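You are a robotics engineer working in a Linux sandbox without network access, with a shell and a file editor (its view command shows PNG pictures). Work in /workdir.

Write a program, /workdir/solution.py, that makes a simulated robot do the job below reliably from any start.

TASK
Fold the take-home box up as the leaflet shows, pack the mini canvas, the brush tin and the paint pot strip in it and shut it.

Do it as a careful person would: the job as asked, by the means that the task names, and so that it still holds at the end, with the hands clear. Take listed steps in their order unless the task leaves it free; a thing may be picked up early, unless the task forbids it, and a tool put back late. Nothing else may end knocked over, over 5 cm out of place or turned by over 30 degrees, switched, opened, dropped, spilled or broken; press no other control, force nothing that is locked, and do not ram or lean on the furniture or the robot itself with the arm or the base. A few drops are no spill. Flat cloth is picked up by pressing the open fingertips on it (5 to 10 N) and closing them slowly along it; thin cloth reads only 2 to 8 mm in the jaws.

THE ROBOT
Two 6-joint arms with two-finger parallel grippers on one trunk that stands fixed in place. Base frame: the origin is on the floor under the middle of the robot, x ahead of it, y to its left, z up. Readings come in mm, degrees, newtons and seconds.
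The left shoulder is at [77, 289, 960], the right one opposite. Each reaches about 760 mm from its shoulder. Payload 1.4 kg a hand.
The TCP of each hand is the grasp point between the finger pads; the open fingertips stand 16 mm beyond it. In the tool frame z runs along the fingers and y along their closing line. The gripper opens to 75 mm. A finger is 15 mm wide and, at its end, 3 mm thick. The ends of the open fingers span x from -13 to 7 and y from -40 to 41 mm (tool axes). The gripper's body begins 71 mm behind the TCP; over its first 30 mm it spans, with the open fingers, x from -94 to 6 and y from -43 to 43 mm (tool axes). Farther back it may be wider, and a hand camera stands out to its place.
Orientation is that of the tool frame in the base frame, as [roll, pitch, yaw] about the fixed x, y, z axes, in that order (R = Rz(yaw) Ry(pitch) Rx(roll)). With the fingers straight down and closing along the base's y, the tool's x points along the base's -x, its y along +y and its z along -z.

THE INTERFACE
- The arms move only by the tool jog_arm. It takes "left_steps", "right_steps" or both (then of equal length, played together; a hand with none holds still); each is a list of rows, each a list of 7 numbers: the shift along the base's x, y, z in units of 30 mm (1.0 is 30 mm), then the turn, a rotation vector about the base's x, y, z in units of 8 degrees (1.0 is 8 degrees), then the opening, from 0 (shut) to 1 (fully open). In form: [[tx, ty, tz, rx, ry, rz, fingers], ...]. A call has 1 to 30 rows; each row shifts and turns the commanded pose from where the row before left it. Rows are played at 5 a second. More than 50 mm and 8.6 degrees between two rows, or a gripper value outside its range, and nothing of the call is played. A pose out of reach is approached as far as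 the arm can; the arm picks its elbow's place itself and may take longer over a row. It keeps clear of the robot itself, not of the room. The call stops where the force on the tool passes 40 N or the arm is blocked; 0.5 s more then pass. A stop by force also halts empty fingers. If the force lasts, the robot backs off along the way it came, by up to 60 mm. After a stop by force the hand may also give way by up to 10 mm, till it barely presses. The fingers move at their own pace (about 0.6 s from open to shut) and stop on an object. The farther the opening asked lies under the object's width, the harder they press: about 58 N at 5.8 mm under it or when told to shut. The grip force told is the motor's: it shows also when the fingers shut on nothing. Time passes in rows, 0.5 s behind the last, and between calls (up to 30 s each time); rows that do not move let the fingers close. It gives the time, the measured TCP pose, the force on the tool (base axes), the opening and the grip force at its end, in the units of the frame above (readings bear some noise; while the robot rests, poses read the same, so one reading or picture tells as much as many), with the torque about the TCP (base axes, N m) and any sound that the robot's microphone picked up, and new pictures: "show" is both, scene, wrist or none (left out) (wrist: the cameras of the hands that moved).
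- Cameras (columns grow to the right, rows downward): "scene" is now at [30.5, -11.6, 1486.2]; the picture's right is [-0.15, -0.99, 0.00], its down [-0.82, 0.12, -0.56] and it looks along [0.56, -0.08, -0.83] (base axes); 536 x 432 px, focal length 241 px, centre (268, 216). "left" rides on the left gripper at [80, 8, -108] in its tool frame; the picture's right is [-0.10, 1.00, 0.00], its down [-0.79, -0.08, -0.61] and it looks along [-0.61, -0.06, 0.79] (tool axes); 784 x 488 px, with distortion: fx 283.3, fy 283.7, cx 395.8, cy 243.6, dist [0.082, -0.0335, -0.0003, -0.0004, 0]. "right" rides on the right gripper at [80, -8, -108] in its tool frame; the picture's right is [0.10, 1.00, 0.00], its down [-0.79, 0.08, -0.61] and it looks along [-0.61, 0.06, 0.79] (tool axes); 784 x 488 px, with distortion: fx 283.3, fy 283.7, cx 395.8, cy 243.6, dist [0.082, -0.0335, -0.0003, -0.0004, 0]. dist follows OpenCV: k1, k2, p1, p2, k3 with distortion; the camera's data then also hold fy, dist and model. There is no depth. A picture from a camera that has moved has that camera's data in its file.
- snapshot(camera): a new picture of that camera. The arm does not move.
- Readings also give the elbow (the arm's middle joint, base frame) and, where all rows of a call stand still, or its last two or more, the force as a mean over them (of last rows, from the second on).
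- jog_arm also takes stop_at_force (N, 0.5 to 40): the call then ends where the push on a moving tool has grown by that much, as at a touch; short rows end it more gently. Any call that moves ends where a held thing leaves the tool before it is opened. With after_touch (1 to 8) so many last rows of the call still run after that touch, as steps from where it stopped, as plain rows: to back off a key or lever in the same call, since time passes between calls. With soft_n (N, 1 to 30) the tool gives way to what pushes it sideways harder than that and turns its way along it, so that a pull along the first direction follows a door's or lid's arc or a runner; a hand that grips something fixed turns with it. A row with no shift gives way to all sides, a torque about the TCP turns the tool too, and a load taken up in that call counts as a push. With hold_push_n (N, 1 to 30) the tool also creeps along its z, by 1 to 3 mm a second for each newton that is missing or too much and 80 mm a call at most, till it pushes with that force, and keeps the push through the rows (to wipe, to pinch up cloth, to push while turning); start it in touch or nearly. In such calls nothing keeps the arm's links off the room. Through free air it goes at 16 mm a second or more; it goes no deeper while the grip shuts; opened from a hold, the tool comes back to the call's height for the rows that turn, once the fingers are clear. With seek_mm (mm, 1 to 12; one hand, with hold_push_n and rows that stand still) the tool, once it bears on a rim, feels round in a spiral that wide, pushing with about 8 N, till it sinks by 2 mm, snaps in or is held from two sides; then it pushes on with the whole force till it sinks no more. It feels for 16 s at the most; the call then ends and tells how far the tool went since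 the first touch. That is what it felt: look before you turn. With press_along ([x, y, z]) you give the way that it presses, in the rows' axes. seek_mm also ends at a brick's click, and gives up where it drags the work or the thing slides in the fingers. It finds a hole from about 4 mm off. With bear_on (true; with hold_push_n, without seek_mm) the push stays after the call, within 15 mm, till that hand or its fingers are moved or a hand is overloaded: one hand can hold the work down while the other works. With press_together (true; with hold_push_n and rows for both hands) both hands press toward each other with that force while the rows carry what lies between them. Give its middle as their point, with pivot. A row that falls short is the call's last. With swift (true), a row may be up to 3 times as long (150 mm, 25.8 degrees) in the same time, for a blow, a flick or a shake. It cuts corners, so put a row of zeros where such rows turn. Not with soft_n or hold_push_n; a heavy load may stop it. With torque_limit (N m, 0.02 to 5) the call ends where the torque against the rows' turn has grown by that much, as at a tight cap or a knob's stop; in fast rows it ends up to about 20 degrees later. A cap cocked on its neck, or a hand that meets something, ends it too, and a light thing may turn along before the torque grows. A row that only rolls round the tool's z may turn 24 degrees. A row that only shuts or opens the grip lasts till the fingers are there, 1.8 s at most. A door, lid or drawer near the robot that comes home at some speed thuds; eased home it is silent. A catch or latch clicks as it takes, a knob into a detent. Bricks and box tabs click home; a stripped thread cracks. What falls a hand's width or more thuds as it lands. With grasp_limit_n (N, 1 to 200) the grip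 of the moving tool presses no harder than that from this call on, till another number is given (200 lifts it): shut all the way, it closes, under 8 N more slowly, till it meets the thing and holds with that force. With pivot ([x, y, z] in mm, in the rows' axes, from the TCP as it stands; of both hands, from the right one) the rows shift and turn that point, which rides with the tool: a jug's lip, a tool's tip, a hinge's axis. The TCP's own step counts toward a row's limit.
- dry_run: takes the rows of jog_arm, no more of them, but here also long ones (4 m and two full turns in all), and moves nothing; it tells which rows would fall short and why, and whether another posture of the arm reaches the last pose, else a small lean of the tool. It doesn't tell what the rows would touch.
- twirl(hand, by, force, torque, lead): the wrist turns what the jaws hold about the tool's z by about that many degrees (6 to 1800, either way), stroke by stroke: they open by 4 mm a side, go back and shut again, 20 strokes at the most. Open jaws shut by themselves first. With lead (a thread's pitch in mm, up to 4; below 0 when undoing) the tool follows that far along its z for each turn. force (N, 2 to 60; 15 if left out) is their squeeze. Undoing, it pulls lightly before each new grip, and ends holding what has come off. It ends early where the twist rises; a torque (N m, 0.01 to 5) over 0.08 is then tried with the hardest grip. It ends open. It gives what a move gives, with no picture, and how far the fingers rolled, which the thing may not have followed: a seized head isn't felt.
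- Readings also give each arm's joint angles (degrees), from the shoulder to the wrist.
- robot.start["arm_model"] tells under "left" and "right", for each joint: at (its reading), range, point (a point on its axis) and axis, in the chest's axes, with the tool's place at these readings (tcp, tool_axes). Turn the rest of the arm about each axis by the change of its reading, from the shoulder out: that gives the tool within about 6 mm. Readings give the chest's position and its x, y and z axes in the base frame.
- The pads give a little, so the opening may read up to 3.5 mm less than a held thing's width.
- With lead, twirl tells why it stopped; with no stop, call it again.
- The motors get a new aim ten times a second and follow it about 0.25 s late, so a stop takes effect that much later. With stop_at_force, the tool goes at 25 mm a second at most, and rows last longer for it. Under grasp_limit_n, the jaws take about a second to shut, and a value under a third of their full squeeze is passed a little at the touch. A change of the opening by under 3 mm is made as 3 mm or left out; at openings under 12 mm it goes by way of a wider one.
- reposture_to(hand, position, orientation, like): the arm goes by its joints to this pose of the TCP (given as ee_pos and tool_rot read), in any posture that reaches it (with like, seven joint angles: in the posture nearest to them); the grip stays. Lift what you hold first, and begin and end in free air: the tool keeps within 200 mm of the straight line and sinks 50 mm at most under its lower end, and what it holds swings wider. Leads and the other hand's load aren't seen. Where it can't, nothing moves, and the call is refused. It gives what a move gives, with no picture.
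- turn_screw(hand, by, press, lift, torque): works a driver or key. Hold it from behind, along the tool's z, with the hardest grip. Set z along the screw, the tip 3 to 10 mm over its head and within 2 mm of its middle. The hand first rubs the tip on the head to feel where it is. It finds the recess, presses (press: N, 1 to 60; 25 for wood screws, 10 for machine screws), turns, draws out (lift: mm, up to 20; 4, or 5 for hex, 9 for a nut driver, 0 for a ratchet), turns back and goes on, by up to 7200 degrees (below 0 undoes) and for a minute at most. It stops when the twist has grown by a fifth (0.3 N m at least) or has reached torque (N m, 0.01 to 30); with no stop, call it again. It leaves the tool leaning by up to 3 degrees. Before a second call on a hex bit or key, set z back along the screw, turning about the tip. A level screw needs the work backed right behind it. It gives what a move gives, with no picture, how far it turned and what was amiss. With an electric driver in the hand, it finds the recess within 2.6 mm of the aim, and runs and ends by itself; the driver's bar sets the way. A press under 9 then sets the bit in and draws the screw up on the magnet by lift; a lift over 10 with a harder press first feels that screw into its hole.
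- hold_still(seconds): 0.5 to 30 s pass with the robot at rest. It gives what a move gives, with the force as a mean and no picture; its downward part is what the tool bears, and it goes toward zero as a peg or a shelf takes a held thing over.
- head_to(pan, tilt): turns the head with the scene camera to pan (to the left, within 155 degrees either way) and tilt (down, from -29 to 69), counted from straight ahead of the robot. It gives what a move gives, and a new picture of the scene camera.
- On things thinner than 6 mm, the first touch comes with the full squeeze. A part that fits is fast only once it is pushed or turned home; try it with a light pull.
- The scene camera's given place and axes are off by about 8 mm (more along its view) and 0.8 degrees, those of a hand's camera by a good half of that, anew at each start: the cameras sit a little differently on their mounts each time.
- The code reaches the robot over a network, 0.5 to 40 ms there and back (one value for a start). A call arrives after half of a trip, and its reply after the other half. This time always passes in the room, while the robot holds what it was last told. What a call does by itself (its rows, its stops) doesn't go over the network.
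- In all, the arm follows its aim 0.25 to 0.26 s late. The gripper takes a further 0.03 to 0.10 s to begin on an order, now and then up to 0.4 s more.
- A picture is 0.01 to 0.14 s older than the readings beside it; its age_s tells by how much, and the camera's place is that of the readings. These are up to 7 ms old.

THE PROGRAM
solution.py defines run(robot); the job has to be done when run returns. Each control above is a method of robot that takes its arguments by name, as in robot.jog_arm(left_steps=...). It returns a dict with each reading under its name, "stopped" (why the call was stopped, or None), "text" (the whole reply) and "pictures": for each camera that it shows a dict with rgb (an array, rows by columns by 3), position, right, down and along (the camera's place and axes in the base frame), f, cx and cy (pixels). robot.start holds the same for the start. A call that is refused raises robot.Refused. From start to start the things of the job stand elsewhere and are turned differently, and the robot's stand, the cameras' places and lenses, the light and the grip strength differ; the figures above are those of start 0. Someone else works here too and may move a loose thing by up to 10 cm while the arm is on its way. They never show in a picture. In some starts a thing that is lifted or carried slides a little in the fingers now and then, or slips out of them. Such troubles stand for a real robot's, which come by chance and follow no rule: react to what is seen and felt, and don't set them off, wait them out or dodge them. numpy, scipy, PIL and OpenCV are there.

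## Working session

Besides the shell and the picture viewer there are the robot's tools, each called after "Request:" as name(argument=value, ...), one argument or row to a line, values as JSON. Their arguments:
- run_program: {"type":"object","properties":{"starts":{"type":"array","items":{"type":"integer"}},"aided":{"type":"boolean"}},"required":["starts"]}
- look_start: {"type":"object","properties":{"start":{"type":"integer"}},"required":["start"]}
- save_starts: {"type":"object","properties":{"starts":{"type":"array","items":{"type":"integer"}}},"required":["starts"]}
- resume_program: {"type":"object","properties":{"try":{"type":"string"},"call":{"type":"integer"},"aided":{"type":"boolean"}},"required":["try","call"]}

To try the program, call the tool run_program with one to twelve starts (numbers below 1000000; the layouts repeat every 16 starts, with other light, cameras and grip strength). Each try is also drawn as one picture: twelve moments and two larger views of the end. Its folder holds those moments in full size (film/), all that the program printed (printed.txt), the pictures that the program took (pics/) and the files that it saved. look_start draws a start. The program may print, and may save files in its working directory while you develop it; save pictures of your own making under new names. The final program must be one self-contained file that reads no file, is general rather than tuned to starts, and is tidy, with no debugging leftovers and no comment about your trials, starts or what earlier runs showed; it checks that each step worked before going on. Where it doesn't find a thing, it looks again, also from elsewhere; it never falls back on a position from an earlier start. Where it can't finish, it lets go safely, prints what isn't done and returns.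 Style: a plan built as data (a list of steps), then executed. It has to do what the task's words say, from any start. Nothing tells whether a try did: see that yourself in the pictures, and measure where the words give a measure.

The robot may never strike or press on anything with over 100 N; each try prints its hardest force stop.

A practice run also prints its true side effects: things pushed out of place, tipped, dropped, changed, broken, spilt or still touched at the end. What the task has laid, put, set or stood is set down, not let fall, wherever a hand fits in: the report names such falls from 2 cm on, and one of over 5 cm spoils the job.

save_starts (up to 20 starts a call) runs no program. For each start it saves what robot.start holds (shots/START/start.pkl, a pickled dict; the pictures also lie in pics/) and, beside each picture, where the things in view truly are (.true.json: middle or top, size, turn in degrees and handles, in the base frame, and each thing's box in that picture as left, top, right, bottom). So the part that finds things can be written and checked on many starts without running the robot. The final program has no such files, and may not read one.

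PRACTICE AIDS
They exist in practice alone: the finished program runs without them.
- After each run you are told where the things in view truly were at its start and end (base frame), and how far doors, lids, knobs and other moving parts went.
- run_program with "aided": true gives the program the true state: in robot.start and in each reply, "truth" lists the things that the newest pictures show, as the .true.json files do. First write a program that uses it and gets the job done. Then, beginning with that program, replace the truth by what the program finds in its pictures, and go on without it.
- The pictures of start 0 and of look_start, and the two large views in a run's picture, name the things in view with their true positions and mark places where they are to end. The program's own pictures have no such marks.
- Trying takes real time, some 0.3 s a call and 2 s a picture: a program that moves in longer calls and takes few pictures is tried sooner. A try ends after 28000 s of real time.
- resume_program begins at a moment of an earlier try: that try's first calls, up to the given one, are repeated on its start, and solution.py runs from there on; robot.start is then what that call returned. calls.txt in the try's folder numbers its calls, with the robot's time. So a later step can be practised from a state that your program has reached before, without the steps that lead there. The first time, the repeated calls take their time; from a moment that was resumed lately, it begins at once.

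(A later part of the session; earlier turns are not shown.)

```bash
cd /workdir/src; cat model.py see.py; cat spy.py devjob.py; cat mock.py
```

```text
TABLE = 730.0
CARD = 2.8

def mirrored(half):
    return half + [(-x, y) for x, y in half[::-1]]

def make_panels():
    """name: (parent, hinge point, hinge axis, outline in the flat blank)."""
    p = {
        'base': (None, (0, 0), (0, 0), mirrored([(86.4, -91.6), (86.4, 91.6)])),
        'front': ('base', (0, -91.6), (-1, 0), mirrored([(87.4, -144.6), (87.4, -91.6)])),
        'top': ('front', (0, -144.6), (-1, 0), mirrored([(83.3, -151.4), (83.3, -144.6)])),
        'inner': ('top', (0, -151.4), (-1, 0), mirrored([(30.8, -200.6), (31.5, -203.4), (63.8, -203.4), (64.5, -200.6), (81, -200.6), (83.3, -151.4)])),
        'back': ('base', (0, 91.6), (1, 0), mirrored([(87, 91.6), (87, 144.4)])),
        'lid': ('back', (0, 144.4), (1, 0), mirrored([(82.5, 144.4), (82.5, 316)])),
        'flap': ('lid', (0, 316), (1, 0), mirrored([(76.5, 316), (66, 361)])),
    }
    for n, s in (('N', 1), ('F', -1)):
        def half(points):
            return [(s * x, y) for x, y in points][::s]
        p['side' + n] = ('base', (s * 86.4, 0), (0, -s), half([(86.4, -88), (139.7, -88), (139.7, 88), (86.4, 88)]))
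        p['fear' + n] = ('side' + n, (0, -88.2), (-1, 0), half([(89, -147.2), (128.5, -147.2), (138, -126.5), (138, -88), (89, -88)]))
        p['bear' + n] = ('side' + n, (0, 88.2), (1, 0), half([(89, 88), (138, 88), (138, 126), (128.5, 146.5), (89, 146.5)]))
        p['wing' + n] = ('lid', (s * 82.5, 0), (0, -s), half([(82.5, 147.5), (99.5, 155.5), (113, 172), (126, 197), (126, 287), (82.5, 309)]))
    return p

PANELS = make_panels()

def frames(angles):
    """Where each panel's flat coordinates lie in the box's frame: name -> (R, t)."""
    out = {}
    for name, (parent, point, axis, _) in PANELS.items():
        if parent is None:
            out[name] = (np.eye(3), np.zeros(3))
            continue
        R, t = out[parent]
        Q = rot([*axis, 0], angles.get(name, 0.0))
        h = np.array([*point, CARD / 2])
        out[name] = (R @ Q, R @ (h - Q @ h) + t)
    return out

HINGES = list(PANELS)[1:]

def carried(name):
    """A panel and all that hang on it."""
    return [name] + [n for child, p in PANELS.items() if p[0] == name for n in carried(child)]

def inside(outline, points):
    """Which points lie in the convex hull of an outline."""
    walls = ConvexHull(outline).equations
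    return (points[..., :2] @ walls[:, :2].T + walls[:, 2]).max(-1) < 0

class Box:
    """Where the blank lies and how far its hinges are bent. In its frame y runs from the front to the lid."""

    def __init__(self, x, y, yaw, angle=None):
        self.place = np.array([x, y, yaw], float)
        self.angle = dict(angle or dict.fromkeys(HINGES, 0.0))

    @property
    def R(self):
        return rot(Z, self.place[2])

    @property
    def t(self):
        return np.r_[self.place[:2], TABLE]

    def frames(self, **angles):
        return frames({**self.angle, **angles})

    def point(self, name, flat, **angles):
        R, t = self.frames(**angles)[name]
        return R @ flat + t

    def world_frames(self, **angles):
        R, t = self.R, self.t
        return {name: (R @ Q, R @ s + t) for name, (Q, s) in self.frames(**angles).items()}
GLARE = 0.3  # pixels by which a bright face spreads over its edge

def sample_edges(step=5.0):
    """Points along the panels' outlines: panel, place, outward normal, and whether they lie on the panel's hinge."""
    rows = []
    for k, (name, (parent, _, _, outline)) in enumerate(PANELS.items()):
        outline = np.array(outline, float)
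        for a, b in zip(outline, np.roll(outline, -1, 0)):
            length = np.linalg.norm(b - a)
            n, count = np.array([b[1] - a[1], a[0] - b[0]]) / length, int(length / step + 0.3)
            for s in (np.arange(count) + 0.5) / max(count, 1):
                p = a + s * (b - a)
                if not any(q[0] == name and inside(q[3], p + n) for q in PANELS.values()):
                    rows.append((k, *p, 0, *n, 0, parent is not None and inside(PANELS[parent][3], p + n)))
    rows = np.array(rows, float)
    return rows[:, 0].astype(int), rows[:, 1:4], rows[:, 4:7], rows[:, 7] > 0

EDGE_PANEL, EDGE_AT, EDGE_OUT, EDGE_FOLD = sample_edges()
PANEL_WALLS = [ConvexHull(p[3]).equations for p in PANELS.values()]

def on_panels(names):
    return np.isin(EDGE_PANEL, [list(PANELS).index(n) for n in names])

def lookup(image, uv):
    """The pixels nearest to these places; zero outside the picture."""
    u, v = np.rint(uv[..., 0]).astype(int), np.rint(uv[..., 1]).astype(int)
    ok = (u >= 0) & (v >= 0) & (u < image.shape[1]) & (v < image.shape[0])
    return image[v * ok, u * ok] * ok.reshape(ok.shape + (1,) * (image.ndim - 2))

def grown(mask, by):
    return cv2.dilate(mask.astype(np.float32), cv2.getStructuringElement(cv2.MORPH_ELLIPSE, (2 * by + 1,) * 2))

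def blurred(image, sigma):
    return cv2.GaussianBlur(image.astype(np.float32), (0, 0), sigma)

class View:
    """A picture made ready for finding card: the card is yellower than the table, and the robot is grey."""

    def __init__(self, cam, near, doubt):
        self.cam, self.doubt = cam, np.repeat(doubt, 3)
        self.pixel = np.linalg.norm(cam.t - near) / cam.f[0]
        self.fine = 1 if self.pixel > 2 else 2
        level = np.log(blurred(cam.rgb, 0.6 * self.fine) + 8)
        tint = level[..., :2] - level[..., 1:]
        grey = tint[(cam.mask > 0) & (np.abs(tint).sum(2) < 0.18) & (level[..., 1] < 5.45)]
        red, yellow = (tint - np.median(grey, 0) if len(grey) else tint).transpose(2, 0, 1)
        self.colour = np.dstack([np.sqrt(blurred(cam.rgb[..., 1], 0.5 * self.fine) + 8) / 5, 1.5 * red, 1.5 * yellow])
        self.red, self.yellow, self.warmth, hue = red, yellow, red + yellow, 0.6 * yellow - red
        around = cam.project(near + np.mgrid[-150:151:10, -300:301:10, 0:1].reshape(3, -1).T)
        hues = lookup(hue, around)[lookup(self.warmth * (cam.mask == 0), around) > 0.2]
        table = min(np.percentile(hues, 30), np.percentile(hues, 90) - 0.11) if len(hues) > 20 else -0.1
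        self.cold = (self.warmth < 0.13) | (cam.mask > 0)
        self.card = np.clip((hue - table - 0.04) / 0.05, 0, 1) * ~self.cold
        self.free = 1 - grown(self.cold, 2 * self.fine)
        self.free[:3] = self.free[-3:] = self.free[:, :3] = self.free[:, -3:] = 0
        gx, gy = (cv2.Sobel(self.colour, cv2.CV_32F, *d) * self.fine / 8 for d in ((1, 0), (0, 1)))
        xx, xy, yy = (gx * gx).sum(2), (gx * gy).sum(2), (gy * gy).sum(2)
        near_card = grown(blurred(self.card, 0.6 * self.fine), 2 * self.fine)
        self.grain = np.dstack([xx - yy, 2 * xy]) * (self.free * near_card / (xx + yy + 0.05 ** 2))[..., None]

    def edge_map(self, blur_mm):
        """For each pixel the direction of the card's edge there (as a doubled angle), and whether it is in plain view."""
        sigma = max(0.7, blur_mm / self.pixel)
        return np.dstack([blurred(self.grain, sigma) * max(1, sigma / self.fine), self.free])

    def edges(self, box, chosen=True, **angles):
        """The edge points that should show: their numbers, places, and the picture's direction across them."""
        eye = self.cam.t
        R, t = (np.array(a) for a in zip(*box.world_frames(**angles).values()))
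        bend = np.array([0] + [angles.get(n, box.angle[n]) for n in HINGES])
        i = np.nonzero(chosen & (~EDGE_FOLD | (bend[EDGE_PANEL] > 35)))[0]
        k = EDGE_PANEL[i]
        eyes = np.einsum('kji,kj->ki', R, eye - t)
        P = np.einsum('nij,nj->ni', R[k], EDGE_AT[i] + CARD * (eyes[k, 2:] > CARD / 2) * Z) + t[k]
        out = np.einsum('nij,nj->ni', R[k], EDGE_OUT[i])
        uv = self.cam.project(P)
        along = self.cam.project(P + np.cross(R[k, :, 2], out)) - uv
        across = along[:, ::-1] * [1, -1] / (np.linalg.norm(along, axis=1, keepdims=True) + 1e-9)
        rays = np.stack([P, P + 4 * out]) - eye
        far = np.linalg.norm(rays, axis=-1)
        first, what = np.full(far.shape, 1e9), np.full(far.shape, -1)
        for j, walls in enumerate(PANEL_WALLS):
            d = rays @ R[j]
            s = (CARD / 2 - eyes[j, 2]) / (d[..., 2] + 1e-9)
            hit = ((eyes[j, :2] + s[..., None] * d[..., :2]) @ walls[:, :2].T + walls[:, 2]).max(-1) < 1.5
            hit &= (k != j) & (s > 0) & (s * far < first)
            first[hit], what[hit] = (s * far)[hit], j
        upward = R[:, 2, 2] * np.sign(eyes[:, 2])
        alike = (what[1] >= 0) & (np.abs(upward[what[1]] - upward[k]) < 0.25) & (out[:, 2] < 0.6)
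        ok = (first[0] > far[0] - 7) & ~alike & ((P - eye) @ self.cam.R[:, 2] > 30) & (np.linalg.norm(along, axis=1) * self.pixel > 0.25)
        return i[ok], P[ok], across[ok]

    def support(self, edge_map, P, across):
        """How well the picture bears out edges at these points."""
        seen = lookup(edge_map, self.cam.project(P))
        agree = seen[..., 0] * (across[:, 0] ** 2 - across[:, 1] ** 2) + seen[..., 1] * 2 * across[:, 0] * across[:, 1]
        return ((np.clip(agree, 0, 0.7) - 0.2) * seen[..., 2]).sum(-1)

    def match(self, P, across, reach):
        """How many pixels across each point the nearest strong edge of card lies, and whether there is one."""
        uv = self.cam.project(P)
        steps = np.arange(-reach - 1, reach + 1.01, 0.5)
        line = (uv[:, None] + steps[:, None] * across[:, None]).astype(np.float32)
        grain = cv2.remap(self.grain, line[..., 0], line[..., 1], cv2.INTER_LINEAR)[:, 1:-1]
        colour = cv2.remap(self.colour, line[..., 0], line[..., 1], cv2.INTER_LINEAR)
        agree = grain[..., 0] * (across[:, :1] ** 2 - across[:, 1:] ** 2) + grain[..., 1] * 2 * across[:, :1] * across[:, 1:]
        rise = np.linalg.norm(colour[:, 2:] - colour[:, :-2], axis=2)
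        a, b, c = rise[:, :-2], rise[:, 1:-1], rise[:, 2:]
        score = np.where((b >= a) & (b >= c) & (agree[:, 1:-1] > 0.3), b / (1 + (steps[2:-2] / reach) ** 2), 0)
        n, j = np.arange(len(P)), score.argmax(1)
        between = 0.25 * (a - c)[n, j] / np.minimum((a - 2 * b + c)[n, j], -1e-6)
        between += GLARE * np.sign(colour[n, j + 4, 0] - colour[n, j, 0])
        return steps[2:-2][j] + between, score[n, j] > 0, lookup(self.free, uv) > 0

def search_place(box, views, chosen, span, turn):
    """Slides and turns the box to where its edges fit the pictures best."""
    step = 3.0 if span < 50 else 5.0
    shifts = np.mgrid[-span:span + 1:step, -span:span + 1:step, 0:1].reshape(3, -1).T
    turns = np.arange(-turn, turn + 0.1, step / 2)
    score = np.zeros((len(turns), len(shifts))) - (shifts ** 2).sum(1) / span ** 2
    for view in views:
        _, P, across = view.edges(box, chosen)
        every, edge_map = 1 + len(P) // 150, view.edge_map(step * 0.7)
        for row, a in zip(score, turns):
            row += view.support(edge_map, (P[::every] - box.t) @ rot(Z, a).T + box.t + shifts[:, None], across[::every])
    a, s = np.unravel_index(score.argmax(), score.shape)
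    return np.r_[shifts[s, :2], turns[a]]

def search_angles(box, views, ranges, step):
    """The angles of some hinges at which the panels that hang on them fit the pictures best."""
    first = next(iter(ranges))
    chosen = on_panels(carried(first)) & ~(on_panels([first]) & EDGE_FOLD) if len(ranges) == 1 else True
    maps = [view.edge_map(max(1.3, step / 2.5)) for view in views]

    def score(angles):
        support = sum(view.support(edge_map, *view.edges(box, chosen, **angles)[1:]) for view, edge_map in zip(views, maps))
        return support - sum(abs(a - box.angle[name]) for name, a in angles.items()) / 40

    return max((dict(zip(ranges, a)) for a in product(*(np.arange(low, high + 0.1, step) for low, high in ranges.values()))), key=score)

class Fit:
    """Fits the box's place, its hinges and the cameras' errors to the edges in some pictures."""

    def __init__(self, box, views, place_doubt=(30, 30, 10)):
        self.box, self.views = box, views
        self.moved = np.zeros(3 + len(HINGES) + 6 * len(views))
        self.doubt = np.r_[place_doubt, [5.0 if box.angle[n] > 8 else 0.3 for n in HINGES], np.ravel([v.doubt for v in views])]

    def camera_part(self, k):
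        return slice(3 + len(HINGES) + 6 * k, 9 + len(HINGES) + 6 * k)

    def shift(self, d):
        self.moved += d
        self.box.place += d[:3]
        for name, by in zip(HINGES, d[3:]):
            self.box.angle[name] += by
        for k, view in enumerate(self.views):
            view.cam.nudge(d[self.camera_part(k)])

    def rows(self, k, chosen, reach):
        view, box = self.views[k], self.box
        i, P, across = view.edges(box, chosen)
        J = np.zeros((len(i), len(self.moved)))
        if len(i) == 0:
            return J, np.zeros(0), 0
        off, found, free = view.match(P, across, max(1.5 * view.fine, np.ceil(reach / view.pixel)))
        uv = view.cam.project(P)
        g = np.stack([((view.cam.project(P + 0.1 * e) - uv) * across).sum(1) * 10 for e in np.eye(3)], 1)

        def turning(about):
            return np.radians(np.cross(P - about, g))

        J[:, :2], J[:, 2] = g[:, :2], turning(box.t)[:, 2]
        for j, (name, (R, t)) in enumerate(list(box.world_frames().items())[1:]):
            _, point, axis, _ = PANELS[name]
            J[:, 3 + j] = turning(R @ [*point, CARD / 2] + t) @ R @ [*axis, 0] * on_panels(carried(name))[i]
        J[:, self.camera_part(k)] = -np.c_[turning(view.cam.pivot), g]
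        noise = 0.35 * view.fine * (1 + (P[:, 2] > TABLE + 5) + EDGE_FOLD[i])
        return (J / noise[:, None])[found & free], (off / noise)[found & free], free.sum()

    def refine(self, reaches, chosen=True):
        for reach in reaches:
            parts = [self.rows(k, chosen, reach) for k in range(len(self.views))]
            J, r = np.vstack([p[0] for p in parts]), np.concatenate([p[1] for p in parts])
            d = np.zeros(len(self.moved))
            for scale in np.geomspace(max(2, reach), max(1.5, reach / 5), 4):
                weight = 0.15 / (1 + ((r - J @ d) / scale) ** 2)
                self.knowledge = J.T @ (J * weight[:, None]) + np.diag(self.doubt ** -2)
                d = np.linalg.solve(self.knowledge, J.T @ (weight * r) - self.moved / self.doubt ** 2)
            self.shift(d)
        self.hits = np.array([(np.abs(p[1] - p[0] @ d) < 2).sum() for p in parts])
        self.share = self.hits / np.maximum(1, [p[2] for p in parts])

    def unexplained(self, name):
        """Whether the pictures fail to show a panel's free edges where they are thought to be."""
        parts = [self.rows(k, on_panels([name]) & ~EDGE_FOLD, 2) for k in range(len(self.views))]
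        shown = sum(p[2] for p in parts)
        return shown >= 10 and sum((np.abs(p[1]) < 2).sum() for p in parts) < 0.35 * shown

    def loosen(self, name, low, high):
        j = 3 + HINGES.index(name)
        self.box.angle.update(search_angles(self.box, self.views, {name: (low, high)}, 1.0 if name in ('back', 'lid') else 2.5))
        self.moved[j], self.doubt[j] = 0, 10

    def camera_spread(self, k):
< truncated lines 283-305 >
...yaw in yaws:
        shape = drawn(outlines, yaw, step, half)
        ring = grown(shape, int(rim / step + 0.5)) - shape
        score = cv2.matchTemplate(padded, (shape / shape.sum() - ring / ring.sum()) / 2, cv2.TM_CCORR)
        best = max(best, (score.max(), *grid[np.unravel_index(score.argmax(), score.shape)][:2], yaw))
    return best

def find_blank(view):
    """The flat blank's rough place, from the shape of the card in a picture."""
    grid = table_grid(6.0)
    likeness = view.cam.warp(grid, ((2 * view.card - 1) * (view.cam.mask == 0)).astype(np.float32))
    score, *place = best_match(likeness, grid, [p[3] for p in PANELS.values()], range(0, 360, 3), 30)
    return Box(*place) if score > 0.4 else None
import pickle, os, base64, zlib, traceback
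np.set_printoptions(suppress=True, precision=1, linewidth=200)
NAMES = {'right side': 'sideN', 'left side': 'sideF', 'right front ear': 'fearN', 'left front ear': 'fearF', 'right back ear': 'bearN', 'left back ear': 'bearF', 'front wall': 'front', 'wall top': 'top', 'inner wall': 'inner', 'back wall': 'back', 'lid': 'lid', 'lid flap': 'flap', 'right lid wing': 'wingN', 'left lid wing': 'wingF'}
class Spy:
    """dev only: logs every call."""
    def __init__(self, robot):
        self.robot, self.start, self.Refused = robot, robot.start, robot.Refused
        self.log, self.n, self.truth, self.rig, self.job, self.told = [], 0, {}, None, None, {}
        self.see(robot.start)
    def see(self, r):
        for t in r.get('truth', []) or []:
            self.truth[t['name'].replace('take-home box ', '')] = dict(t, n=self.n)
    def __getattr__(self, name):
        f = getattr(self.robot, name)
        def call(**kw):
            r = f(**kw)
            self.n += 1
            self.see(r)
            self.time = r.get('time_s', self.__dict__.get('time', 0))
            extra = [l[:60] for l in r['text'].split('\n') if not l.startswith(('time_s', 'left_', 'right_', 'chest', 'head', 'left joints', 'right joints', 'truth', 'taken', 'stop'))]
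            if r['stopped'] or extra: print('   !', self.n, (r['stopped'] or '')[:70], *extra)
            d = {k: v for k, v in r.items() if k != 'text'}
            d.update(n=self.n, call=name, kw=kw, pictures={c: {k: v for k, v in p.items() if k != 'rgb'} for c, p in (r.get('pictures') or {}).items()})
            if self.rig is not None:
                d['arms'] = {h: dict(goal=a.goal.copy(), side=a.side.copy(), q_cmd=a.q_cmd.copy(), error=a.error.copy(), fix=a.fix.copy(), mount_t=a.mount_t.copy(), q=a.q.copy(), gap=a.gap, load=a.load.copy()) for h, a in self.rig.arm.items()}
            if getattr(self.job, 'box', None) is not None:
                d['box'] = (self.job.box.place.copy(), dict(self.job.box.angle))
            self.log.append(d)
            return r
        return call
    def ckpt(self, name):
        st = dict(n=self.n, clicks=self.rig.clicks, truth=self.truth, offset=self.__dict__.get('offset'), job={k: (vars(v) if k == 'box' else v) for k, v in vars(self.job).items() if k not in ('rig', 'views')}, arms={h: {k: (vars(v) if k == 'kin' else v) for k, v in vars(a).items()} for h, a in self.rig.arm.items()})
        pickle.dump(st, open(f'ck_{name}.pkl', 'wb'))
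        print('CKPT', name, self.n, end=' ')
    def save(self):
        pickle.dump(self.log, open('log.pkl', 'wb'))
    def angles(self):
        return {v: self.truth[k]['now'] for k, v in NAMES.items() if k in self.truth}
    def state(self, full=False):
        if 'take-home box' not in self.truth: return ''
        b = self.truth['take-home box']
        a = self.angles()
        a['box'] = np.array([*b['centre'], b['yaw'] % 360, b['tilt']], float)
        old = {} if full else self.told
        new = {k: v for k, v in a.items() if np.abs(v - old.get(k, 0)).max() > 1.2}
        old.update(new)
        return ' '.join(f"{k}={','.join(f'{x:.0f}' for x in np.atleast_1d(v))}" for k, v in new.items())

def begin(robot):
    spy = Spy(robot)
    if 'RESUME' in globals():
        st = min((pickle.loads(zlib.decompress(base64.b64decode(r))) for r in RESUME), key=lambda st: sum(np.abs(st['arms'][h]['q'] - np.array(robot.start[h + '_joint angles'])[USED]).sum() for h in HANDS))
        rig = Rig.__new__(Rig); rig.robot, rig.reply, rig.arm, rig.clicks = spy, robot.start, {}, st.get('clicks', 0)
        for h, v in st['arms'].items():
            a = Arm.__new__(Arm); vars(a).update(v)
            k = Kin.__new__(Kin); vars(k).update(v['kin']); a.kin = k
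            rig.arm[h] = a
        spy.n = st['n']; spy.truth = {**st['truth'], **spy.truth}; spy.offset = st['offset']
    else:
        rig = Rig(spy)
    spy.rig = rig
    return spy, rig, st if 'RESUME' in globals() else None
def _tell(self, tag, h=None, fit=None, item=None, peek=False):
    spy = self.rig.robot
    if peek and spy.truth: spy.snapshot(camera=h)
    f = lambda v, k=0: ','.join(f'{x:.{k}f}' for x in np.atleast_1d(v))
    out = f'{spy.n} {tag}'
    if fit is not None:
        out += f' [{f(fit.hits)}|{f(100 * fit.share)}%]'
        if tag.endswith('aim'): out += f' {h[0]} {f(fit.moved[-6:], 1)}'
        elif 'take-home box' in spy.truth:
            b = spy.truth['take-home box']
            off = fit.box.place - [*b['centre'][:2], b['yaw'] % 360]
            if spy.__dict__.get('offset') is None or tag.startswith('table'): spy.offset = off
            bad = {k: (fit.box.angle[k], v) for k, v in spy.angles().items() if abs(fit.box.angle[k] - v) > 3.5}
            out += f' off={f(off - spy.offset, 1)} ' + ' '.join(f'{k}:{a:.0f}/{v:.0f}' for k, (a, v) in bad.items())
        else:
            out += f' {f(fit.box.place)} ' + ' '.join(f'{k}={a:.0f}' for k, a in fit.box.angle.items() if abs(a - spy.told.get(k, 0)) > 3)
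            spy.told.update({k: a for k, a in fit.box.angle.items() if abs(a - spy.told.get(k, 0)) > 3})
    elif h is not None:
        a, Rb, tb = self.rig.arm[h], self.box.R, self.box.t
        p, R = a.true(); pg, Rg = self.here(h)
        out += f" {h[0]} {f(Rb.T @ (p + R @ TIP - tb))} e={f(Rb.T @ (p - pg))}/{f(Rb.T @ rotvec(R @ Rg.T))} F={f(Rb.T @ a.force)} g={a.gap}/{self.rig.reply[h + '_finger_force']:.0f}"
    if item is not None:
        out += f' at {f(self.items[item])}'
        if item in spy.truth: out += f" true {f(spy.truth[item]['centre'])},{spy.truth[item]['yaw'] % 180:.0f}"
    print(out, spy.state())
Worker.tell = _tell
Worker.ck = lambda self, name: self.rig.robot.ckpt(name)

LOOKS = []
def _record():
    view, look, register = Worker.view, Worker.look, Worker.register
    def v(self, name, doubt=None):
        w = view(self, name, doubt)
        LOOKS.append(dict(kind='view', n=self.rig.robot.n, name=name, doubt=w.doubt[::3], cam=deepcopy(vars(w.cam)), prior=self.box and deepcopy(vars(self.box)), truth=self.rig.robot.angles(), tbox=self.rig.robot.truth.get('take-home box'), offset=self.rig.robot.__dict__.get('offset')))
        return w
    def l(self, *hands, **k):
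        LOOKS.append(dict(kind='look', n=self.rig.robot.n, hands=hands, k=k))
        return look(self, *hands, **k)
    v.__name__, l.__name__ = 'view', 'look'
    Worker.view, Worker.look = v, l
_record()

def dev(robot, steps):
    import contextlib, io, sys, time
    began = time.strftime('%X')
    text = io.StringIO()
    with contextlib.redirect_stdout(sys.stdout if 'MOCK' in globals() else text):
        spy, rig, st = begin(robot)
        job = spy.job = Job(rig)
        if st:
            vars(job).update(st['job'])
            job.box = Box(*st['job']['box']['place'], st['job']['box']['angle'])
        end = 'END'
        try:
            for step in steps:
                if isinstance(step, str):
                    spy.ckpt(step)
                    continue
                if not isinstance(step, Step):
                    step = Step(str(step[0]), step[0] if callable(step[0]) else getattr(Job, step[0]), step[1:], None, 1)
                if step in PLAN and PLAN.index(step) > 2: spy.ckpt(str(PLAN.index(step)))
                print(f'== {step.what[:40]} t={getattr(spy, "time", 0) if "time" in vars(spy) else 0:.0f}')
                perform(job, step)
                if 'AFTER' in globals(): AFTER(step)
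        except Exception as e:
            traceback.print_exc(file=sys.stdout)
            end = f'FAILED {step.what}: {e!r}'[:150]
        print(end)
        spy.save()
        if 'MOCK' not in globals(): pickle.dump(LOOKS, open('looks.pkl', 'wb'))
    open('log.txt', 'w').write(text.getvalue() + f"real {began} - {time.strftime('%X')}\n")
    print(end)
import os,pickle,sys,time,json,numpy as np
os.makedirs('/tmp/mock',exist_ok=True); os.chdir('/tmp/mock')
def mock(S,verbose):
    G={'__name__':'x'}; exec(compile(open('/workdir/solution.py').read(),'solution.py','exec'),G)
    st=pickle.load(open(f'/workdir/shots/{S}/start.pkl','rb'))
    TR={}
    for cam in ('scene','left','right'): TR.update({t['name']:t for t in json.load(open(f'/workdir/shots/{S}/pics/000_{cam}.true.json'))['things']})
    T=[0.0]
    class Fake:
        start=st; Refused=Exception
        def __getattr__(self,n):
            def f(**k):
                rows=len(k.get('left_steps') or k.get('right_steps') or [])
                T[0]+=0.2*rows+0.5*(rows>0)+k.get('seconds',0)
                return dict({a:b for a,b in st.items() if a!='truth'},stopped=None,text='time_s',left_finger_force=10,right_finger_force=10)
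            return f
    def take(self,reply):
        self.reply=reply
        for a in self.arm.values(): a.q=a.goal+a.flex(a.goal,a.load); a.gap=max(a.opening,2.5); a.squeeze=10
    W=G['Worker']; G['Rig'].take=take; G['Rig'].settle=lambda *a,**k: False
    NEAR={0:364,1:292,2:352,3:225,4:225,5:256,6:192,7:250,8:215,9:292,10:196,11:260,12:264,13:240,14:360,15:240}
    def survey(self):
        self.park('left','right'); b=TR['take-home box']; self.box=G['Box'](*b['centre'][:2],b['yaw']%360)
        self.items={n:np.array([*TR[n]['centre'][:2],TR[n]['yaw']]) for n in G['ITEMS']}
        self.near=NEAR[S]; self.back=self.near+365; self.end=b['centre'][1]+600
    def look(self,*hands,**k): self.box.angle.update(self.fast()); self.watch(*[h for h in hands if h not in self.busy])
    def reg(self,h,*a,**k): self.rig.arm[h].seen=self.rig.arm[h].seen or [0]; return True
    class V: cam=type('C',(),dict(rgb=np.zeros((488,784,3),np.uint8)))
    W.survey,W.look,W.register=survey,look,reg
    W.view=lambda *a,**k: V; W.find_items=W.confirm=lambda *a,**k: None; W.holds=lambda *a: True
    W.tell=lambda self,tag,*a,**k: verbose and tag.startswith(('carry','stroke')) and print('  ',tag)
    G['Rig'].picture=lambda *a: V.cam
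    G['find_item']=lambda view,name,near,*a: np.array(near,float)
    W.lay_straight=lambda self: self.place(self.station()[0],G['WORK_Y'],self.station()[1])
    J=G['Job']
    def after(name,fn):
        f=getattr(J,name)
        def g(self,*a): f(self,*a); fn(self,*a)
        g.__name__=name; setattr(J,name,g)
    def cr(self,n,rest): a=self.box.angle; a[n]=27 if a[n]<15 else min(rest,62 if n=='sideF' else 78 if n[0]=='s' else 93) if a[n]>40 or n=='flap' else 45
    after('crease',cr)
    sh=J.shove
    def shove(self,paths,*a,**k):
        sh(self,paths,*a,**k)
        if k.get('check') is False:
            n=min(self.items,key=lambda n: np.linalg.norm(self.items[n][:2]-paths['left'][0][:2])); self.items[n][:2]=paths['left'][-1][:2]; print('   shoved',n)
    J.shove=shove
    after('tuck',lambda self,n,rest: self.box.angle.update({n:rest-(10 if self.box.angle['front']<70 else 0)}))
    after('bend_top',lambda self: self.box.angle.update(top=46))
    after('raise_front',lambda self: self.box.angle.update(front=90))
    after('iron',lambda self: setattr(self.rig,'clicks',2))
    after('overturn',lambda self,n,rest: self.box.angle.update({n:78}))
    G['find_tips']=lambda *a: None
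    G['PLAN'][:]=[s._replace(action=getattr(G['Job'],{'survey':'survey'}.get(s.action.__name__,s.action.__name__))) for s in G['PLAN']]
    G['Spy'].ckpt=lambda *a,**k: None; G['Spy'].save=lambda s: None; G['Spy'].state=lambda *s: ''
    G['MOCK']=True
    BOX={'body':([-94,-43,-150],[6,43,-71]),'cam':([62,-22,-126],[98,22,-92]),'wrist':([-84,-40,-270],[-4,40,-150]),'fing':([-64,-23,-71],[7,23,-45])}
    JOB=[]; WORST={}
    init=W.__init__
    def ini(self,*a): init(self,*a); JOB.append(self)
    W.__init__=ini
    def pts(lo,hi,n=4): return np.stack(np.meshgrid(*[np.linspace(a,b,n) for a,b in zip(lo,hi)]),-1).reshape(-1,3)
    def dist(P,lo,hi): return np.linalg.norm(np.maximum(0,np.maximum(lo-P,P-hi)),axis=1).min()
    def note(k,d):
        if d<WORST.get(k,1e9): WORST[k]=d
    play=G['Rig'].play
    def pl(self,paths,**k):
        j=JOB[0]; O={}
        if j.box is None or os.environ.get('FAST'): return play(self,paths,**k)
        for name,(R,t) in j.box.world_frames().items():
            poly=np.array(G['PANELS'][name][3],float)
            P=np.concatenate([np.linspace(a,b,10) for a,b in zip(poly,np.roll(poly,-1,0))])
            O[name]=np.c_[P,np.full(len(P),1.4)]@R.T+t
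        n=max(len(p) for p in paths.values())
        for i in list(range(0,n,3))+[n-1]:
            S_={}
            for h,a in self.arm.items():
                q,g=(paths[h][min(i,len(paths[h])-1)][:2]) if h in paths else (a.goal,a.opening)
                S_[h]=(*a.true(q,0*q),g)
            for h in paths:
                p,R,g=S_[h]; po,Ro,_=S_['left' if h=='right' else 'right']
                for part,(lo,hi) in BOX.items():
                    lo,hi=np.array(lo,float),np.array(hi,float)
                    if part=='fing': lo[1]-=g/2; hi[1]+=g/2
                    Wp=pts(lo,hi)@R.T+p
                    note((h[0],part,'table'),Wp[:,2].min()-730)
                    note((h[0],part,'BACK'),np.maximum(j.back+0.3*(Wp[:,2]-730)-Wp[:,0],Wp[:,2]-1000).min()-10)
                    if Wp[:,2].min()<990:
                        for name,P in O.items(): note((h[0],part,name),dist((P-p)@R,lo,hi)+6)
                    if np.linalg.norm(p-po)<400:
                        for o,(l2,h2) in BOX.items(): note((h[0],part,'other-'+o),dist((Wp-po)@Ro,np.array(l2),np.array(h2))-15)
        return play(self,paths,**k)
    G['Rig'].play=pl
    def report(step):
        w=sorted((d,k) for k,d in WORST.items() if d<10)[:3]; WORST.clear()
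        if w: print('  near:',step.what[:28],[(' '.join(k),round(d)) for d,k in w])
    G['AFTER']=report
    import io,contextlib
    t=time.time(); text=io.StringIO()
    with contextlib.redirect_stdout(text): G['run'](Fake())
    L=[l for l in text.getvalue().split('\n') if l and l!='END' and (verbose or not l.startswith(('==','stroke')))]
    L=[l for i,l in enumerate(L) if l not in L[:i]]
    return '\n'.join(L+[f'mock {S}: sim {T[0]:.0f}s cpu {time.time()-t:.1f}s'])
if __name__=='__main__':
    from multiprocessing import Pool
    os.environ['OMP_NUM_THREADS']='1'
    S=[int(a) for a in sys.argv[1:]] or [3]
    print('\n'.join(Pool(2).starmap(mock,[(s,bool(os.environ.get('V'))) for s in S])))
```

```bash
cd /workdir/src; cat st.py; python3 st.py 82 | cut -c1-420; cat sm.py
```

```text
#!/usr/bin/env python3
import sys,re,glob
for d in sorted(glob.glob(f'/workdir/runs/{int(sys.argv[1]):03d}_start*'),key=lambda d:int(d.split('start')[1])):
    L=[l for l in open(d+'/log.txt')]
    out=[];last=None;true={}
    for l in L:
        for k,v in re.findall(r' (\w+)=(-?\d+)(?= |$)',l.rstrip()): true[k]=v
        m=re.search(r'stroke (\w+) from (-?\d+)',l)
        if m:
            if m[1]!=last: out.append('\n  '+m[1]+':'); last=m[1]
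            t=true.get(m[1],'0')
            out.append(m[2].replace('-0','0')+('' if abs(int(t)-int(m[2]))<6 else f'({t})'))
    print(d.split('start')[1],' '.join(out).replace('\n  ',' |'))
0  |sideF: 0 -1 -1 -1 -1 -1 -1 -1 26
2  |sideF: -1 30  |sideN: 1 11 24 39 67  |flap: -1 4  |wingF: 1 6(0) 7 8(2) 8(2) 8(2) 7 6 8(2) 8 30 41 41(68) 41(68)
3  |sideF: -1 4 32  |sideN: 1 24 37 66  |flap: -1 34  |wingF: 1 5 7 34 65(71)  |wingN: 0 2 4 3 24 83
5  |sideF: 0 1 3 32 35 46  |sideN: 0 28 45
6  |sideF: -1 4 34 40  |sideN: 1 2 27 38
9  |sideF: 0 4 4 4 4 4 3 4 4 4 4 32  |sideN: 1 1 3 4 31 67  |flap: -2 -3 37  |wingF: 1 8(0) 10(0) 9(0) 0 10(0) 11(1) 2 11(1) 27 31(40) 72 85  |wingN: 2 24 79
10  |sideF: -1 3 2 20 34 40  |sideN: 1 3 2 28 27 39 66
11  |sideF: 0 25 29 37  |sideN: 0 2 2 3 1 2 28 28 36 69
12  |sideF: -1 -1 0 6 4 34  |sideN: 1 24 39 66  |flap: -2 35  |wingF: 1 7 8 8 6 31 16 17 17 15 8 5(11) 14 15
14  |sideF: 0 -1 26 31 32 37  |sideN: 1 16 27 38 67
#!/usr/bin/env python3
# sm.py RUN START "step words" [regex to keep] [max lines]
import sys,re,glob
run,starts,words=sys.argv[1:4]; keep=sys.argv[4] if len(sys.argv)>4 else '.'; most=int(sys.argv[5]) if len(sys.argv)>5 else 60
for s in starts.split(','):
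    on=False; out=[]
    for l in open(glob.glob(f'/workdir/runs/{int(run):03d}_start{s}')[0]+'/log.txt'):
        l=re.sub(r'CKPT \w+ \d+ ','',l.rstrip())
        if l.startswith('=='): on=bool(re.search(words,l))
        if on and re.search(keep,l):
            l=re.sub(r' \[[\d,]+\|[\d,]+%\]','',l) if 'poor' not in l else l
            out.append(l[:170])
    print(f'--- {s}'); print('\n'.join(out[:most]))
```

```bash
cd /workdir/src; ls ../runs | sed 's/_start.*//' | uniq -c | tail -12 | tr '\n' ' '; for r in 79 80 81; do echo "run $r"; python3 st.py $r | cut -c1-260; done; grep -n "def pinch_plan" -A16 ../src_079/job2.py
```

```text
      1 071       1 072       1 073       1 074       1 075      10 076       3 077       1 078       4 079       1 080       1 081      10 082 run 79
3  |sideF: 0 -2 17 48(27) 8 46(36) 64 69  |sideN: 1 24 41  |wingF: 1 3 2 2 3 40(30) 80(86)  |wingN: 0 29  |flap: -2 9
6  |sideF: -1 48(28) 8 46(38) 63  |sideN: 1 24 46
9  |sideF: 0 4 44(34) 61 62 62 63 63 62 63 63 62
14  |sideF: 0 8 47(37) 46(36) 46(37) 63  |sideN: 1 25 42  |wingF: 1 21(14) 42(33) 52  |wingN: 0
run 80
3 
run 81
6 
20:    def pinch_plan(self, name, aim, tilt, R0):
21-        """Pinches a flat panel between its crease and its edge and tips it up."""
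22-        at, w = self.roller(name, R0), FLAPS[name][2]
23-
24-        def shut(gap, *rest):
25-            return at((gap - w) / 2 + 1, -3.5, gap, *rest)
26-
27-        land = [shut(w + 13, w + 13, 0), shut(w + 13, w + 13, 10, -250), shut(w + 4, w + 3, 10, -250), shut(w + 4, None, PRESS, -500)]
28-        land += [shut(w + 1.5, w - 7, PRESS, -500)] * 5
29-        turn = [at(1, t, w + 1, w - 7, np.interp(t, [15, 40], [PRESS, 14]), min(420, 40 + 20 * t), 4) for t in np.linspace(3, tilt, int(tilt / 6) + 1)]
30-        back = [at(1, tilt, w + 1, w + 6, 8), at(3, tilt * 0.7, w + 8, 75, 3), at(8, 10, 75, 75, 0)]
31-        return land, turn, back, tilt + 3
32-
33-    def roll_plan(self, name, aim, tilt, R0):
34-        """One fingertip holds the card down inside the crease while the other finger rolls the raised panel over."""
35-        at, w, start = self.roller(name, R0), FLAPS[name][2], self.box.angle[name]
36-        d = min(w - 5, 64 - w * cos(start))
```

```bash
cd /workdir/src; python3 sm.py 82 0 "far side up" "." 200 | tail -22; python3 sm.py 82 2 "far wing" "." 200 | tail -24
```

```text
364 stroke sideF from -1: [59 56  0  1]
   ! 365  right hand out of reach, approached as far as the arm can: r
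366 aim r -0.9,1.3,-0.1,-8.2,-4.8,-5.3
373 top r -85,10,24 e=16,8,-3/8,-0,-4 F=9,-0,24 g=42.9/0 box=429,-174,731,183,0
381 look off=-1.8,-2.1,0.3  box=434,-174,731,182,0
383 aim r 0.3,0.4,0.3,0.6,-1.9,-1.4
389 lag [-15.   1.] box=435,-176,731,182,0
390 lag [-6. -1.] box=428,-174,731,182,0
397 look off=-1.5,-2.3,0.4  box=424,-174,731,182,0
399 aim r 0.3,0.3,0.2,0.7,-1.6,-1.2
411 look off=-1.6,-2.6,0.3  box=425,-172,731,182,0
413 aim r 0.3,0.4,0.3,1.3,-2.2,-1.0
419 lag [-7. -2.] box=422,-172,731,182,0
426 look off=-2.0,-2.3,0.3  box=418,-173,731,182,0
426 stroke sideF from -1: [59 56  0  1]
428 poor aim [6|7%] r -0.3,-1.4,-0.3,1.7,0.0,-2.5
436 top r -101,1,31 e=-0,-0,4/2,2,-2 F=5,1,22 g=48.4/14 sideF=60 box=415,-175,731,182,0
444 look off=-2.2,-2.6,0.4  sideF=29 box=419,-174,732,182,0
444 stroke sideF from 26: [84. 44.  0.  1.]
446 aim r -0.7,1.2,0.2,-6.6,-3.4,-3.2
452 top r -84,4,22 e=5,3,-1/3,0,-2 F=6,0,23 g=47.2/1 sideF=88
460 look off=-2.4,-2.7,0.4  sideF=47 box=428,-170,731,182,0
788 poor 30 [68,61,6|15,17,4%] off=-79.3,50.3,-106.4 bearN:113/94 bearF:59/94 top:90/83 inner:90/96 flap:60/37 wingN:-8/0 wingF:52/68
788 unexplained flap 39
788 unexplained bearN 79
788 unexplained wingN 1
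788 unexplained bearF 75
788 unexplained wingF 62
788 poor 120 [81,69,7|20,18,6%] off=-63.4,80.2,-110.1 bearN:82/94 bearF:36/94 top:90/83 inner:90/96 wingF:63/68
792 unexplained flap 35
792 unexplained bearN 85
792 unexplained wingN 1
792 unexplained bearF 80
792 unexplained wingF 38
792 poor 30 [173,158,140|47,37,33%] off=-70.3,72.1,-117.8 bearN:84/94 bearF:39/94 top:90/83 inner:90/96 flap:16/37 wingN:58/0 wingF:32/68
792 unexplained lid -1
792 unexplained flap 60
792 unexplained bearN 102
792 unexplained wingN 1
792 unexplained bearF 79
792 unexplained wingF 41
792 poor 120 [153,109,135|44,24,35%] off=-69.8,97.2,-117.6 bearN:104/94 bearF:41/94 top:90/83 inner:90/96 lid:35/-0 flap:88/37 wingN:39/0 wingF:38/68
795 unexplained flap 38
795 unexplained bearN 86
795 unexplained wingN 1
795 unexplained bearF 81
```

```bash
cd /workdir/src; python3 sm.py 82 0 "far side up" "^[0-9]+ (top|stroke|look|lag|TROUB)|!" 200 | head -40; echo; python3 sm.py 82 2 "far wing" "^[0-9]+ (top|stroke|look|TROUB)|!" 200 | tail -16; grep -A14 "^460 look" ../runs/082_start0/log.txt | cut -c1-170
```

```text
--- 0
159 look off=-1.2,-2.4,0.4  box=415,-177,731,181,0
159 stroke sideF from -0: [59 56  0  1]
166 top r -97,4,26 e=3,3,-2/0,-0,-1 F=2,-0,16 g=41.3/0
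174 look off=-1.8,-2.0,0.8  box=412,-177,731,181,0
174 stroke sideF from -1: [59 56  0  1]
183 top r -90,9,28 e=10,8,1/4,-0,-2 F=6,0,22 g=41.0/0 box=421,-174,731,181,0
191 look off=-1.5,-2.1,0.1  box=430,-172,731,182,0
204 look off=-2.1,-3.1,0.3  box=421,-172,731,182,0
204 stroke sideF from -1: [59 56  0  1]
213 top r -92,7,30 e=8,6,3/4,1,-2 F=11,-1,26 g=43.3/0 box=426,-173,731,182,0
221 look off=-1.6,-2.2,0.8  box=436,-173,731,182,0
228 lag [-9. -3.] box=423,-172,731,183,0
235 look off=-1.6,-2.5,0.4  box=416,-172,731,183,0
235 stroke sideF from -1: [59 56  0  1]
   ! 238 stopped in row 4 (right hand): the force on the tool passed its limit
242 top r -91,7,29 e=9,6,2/4,-1,-1 F=10,-0,23 g=42.1/0 bearF=1 box=418,-172,731,183,0
250 look off=-1.3,-2.7,0.7  box=426,-171,731,183,0
257 lag [-6. -3.] box=417,-171,731,184,0
264 look off=-1.2,-2.4,0.2  box=411,-173,731,184,0
264 stroke sideF from -1: [59 56  0  1]
273 top r -89,10,30 e=11,9,3/4,0,-1 F=7,1,23 g=40.6/0 fearF=1 box=417,-172,731,183,0
281 look off=-1.1,-2.6,0.7  box=429,-169,731,183,0
287 lag [-7. -3.] box=419,-169,731,183,0
294 look off=-1.2,-2.8,0.1  box=414,-170,731,184,0
294 stroke sideF from -1: [59 56  0  1]
   ! 304 stopped in row 8 (right hand): the force on the tool passed its limit
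305 top r -87,10,27 e=-0,0,0/0,-0,-0 F=-0,-1,2 g=43.3/0 box=421,-171,731,184,0
313 look off=-1.8,-2.2,0.1  box=370,-179,732,185,0
321 lag [36.  1.] box=373,-178,731,185,0
322 lag [29.  3.] box=379,-180,731,184,0
323 lag [27.  3.]
330 look off=-1.6,-2.7,0.5  box=388,-182,731,184,0
338 lag [27.  5.] box=391,-180,731,184,0
339 lag [26.  4.]
340 lag [24.  5.]
347 look off=-1.9,-2.4,0.4
355 lag [27.  3.] box=399,-178,731,184,0
356 lag [25.  4.]
357 lag [15.  4.] box=407,-178,731,183,0

701 look off=2.5,1.2,0.4 bearF:99/94 top:90/83 inner:90/96 flap:47/37 wingF:8/3 box=409,-167,732,186,0
701 stroke wingF from 8: [59 56  0  1]
708 top r -88,212,20 e=5,-3,-3/0,-1,0 F=6,-3,17 g=40.2/16 wingF=59 box=402,-167,732,186,0
716 look off=2.4,1.8,0.5 bearF:99/94 top:90/83 inner:90/96 flap:46/37 wingF=30 box=410,-170,731,187,0
716 stroke wingF from 30: [154.  44.   0.   1.]
723 top r -66,208,16 e=-5,-6,8/-1,2,1 F=5,-4,21 g=36.8/11 wingF=76 box=390,-166,732,185,0
731 look off=2.7,2.2,0.3 bearF:99/94 top:90/83 inner:90/96 flap:47/37 wingF=40 box=397,-173,731,188,0
731 stroke wingF from 41: [159.  44.   0.   1.]
   ! 737 stopped in row 19 (right hand): the arm was blocked; the commanded pos
738 top r -61,211,8 e=-1,0,1/0,0,0 F=-1,-1,0 g=7.8/2 wingF=126 box=385,-173,732,187,0
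   ! 744  heard: thud
753 TROUBLE the box is not to be seen
764 stroke wingF from 41: [159.  44.   0.   1.]
767 TROUBLE the box has moved
780 stroke wingF from 41: [159.  44.   0.   1.]
783 TROUBLE the box has moved
460 look [249,286,23|89,95,16%] off=-2.4,-2.7,0.4  sideF=47 box=428,-170,731,182,0
CKPT 7 460 == make the far side stand t=667
462 aim [132|90%] r 0.3,0.7,0.6,1.9,-3.2,0.2 
468 lag [-12.  -3.] box=426,-171,731,182,0
469 lag [-7. -1.] box=422,-172,731,182,0
476 look [263,283|94,94%] off=-2.2,-2.5,0.2  box=418,-173,731,182,0
478 aim [112|83%] r -0.1,0.4,0.1,-1.4,-0.9,-0.7 
483 grip r -89,9,40 e=-3,-1,13/-1,1,1 F=1,-0,2 g=4.7/40 sideF=54 box=391,-175,731,183,0
   ! 484 stopped in row 11 (right hand): the held thing left the tool; the comm
   ! 489  heard: thud
492 unexplained inner 1 sideF=37 box=231,-311,40,328,164
492 unexplained flap -1 
492 unexplained sideN 0 
492 unexplained fearN -0 
492 unexplained bearN 0 
```

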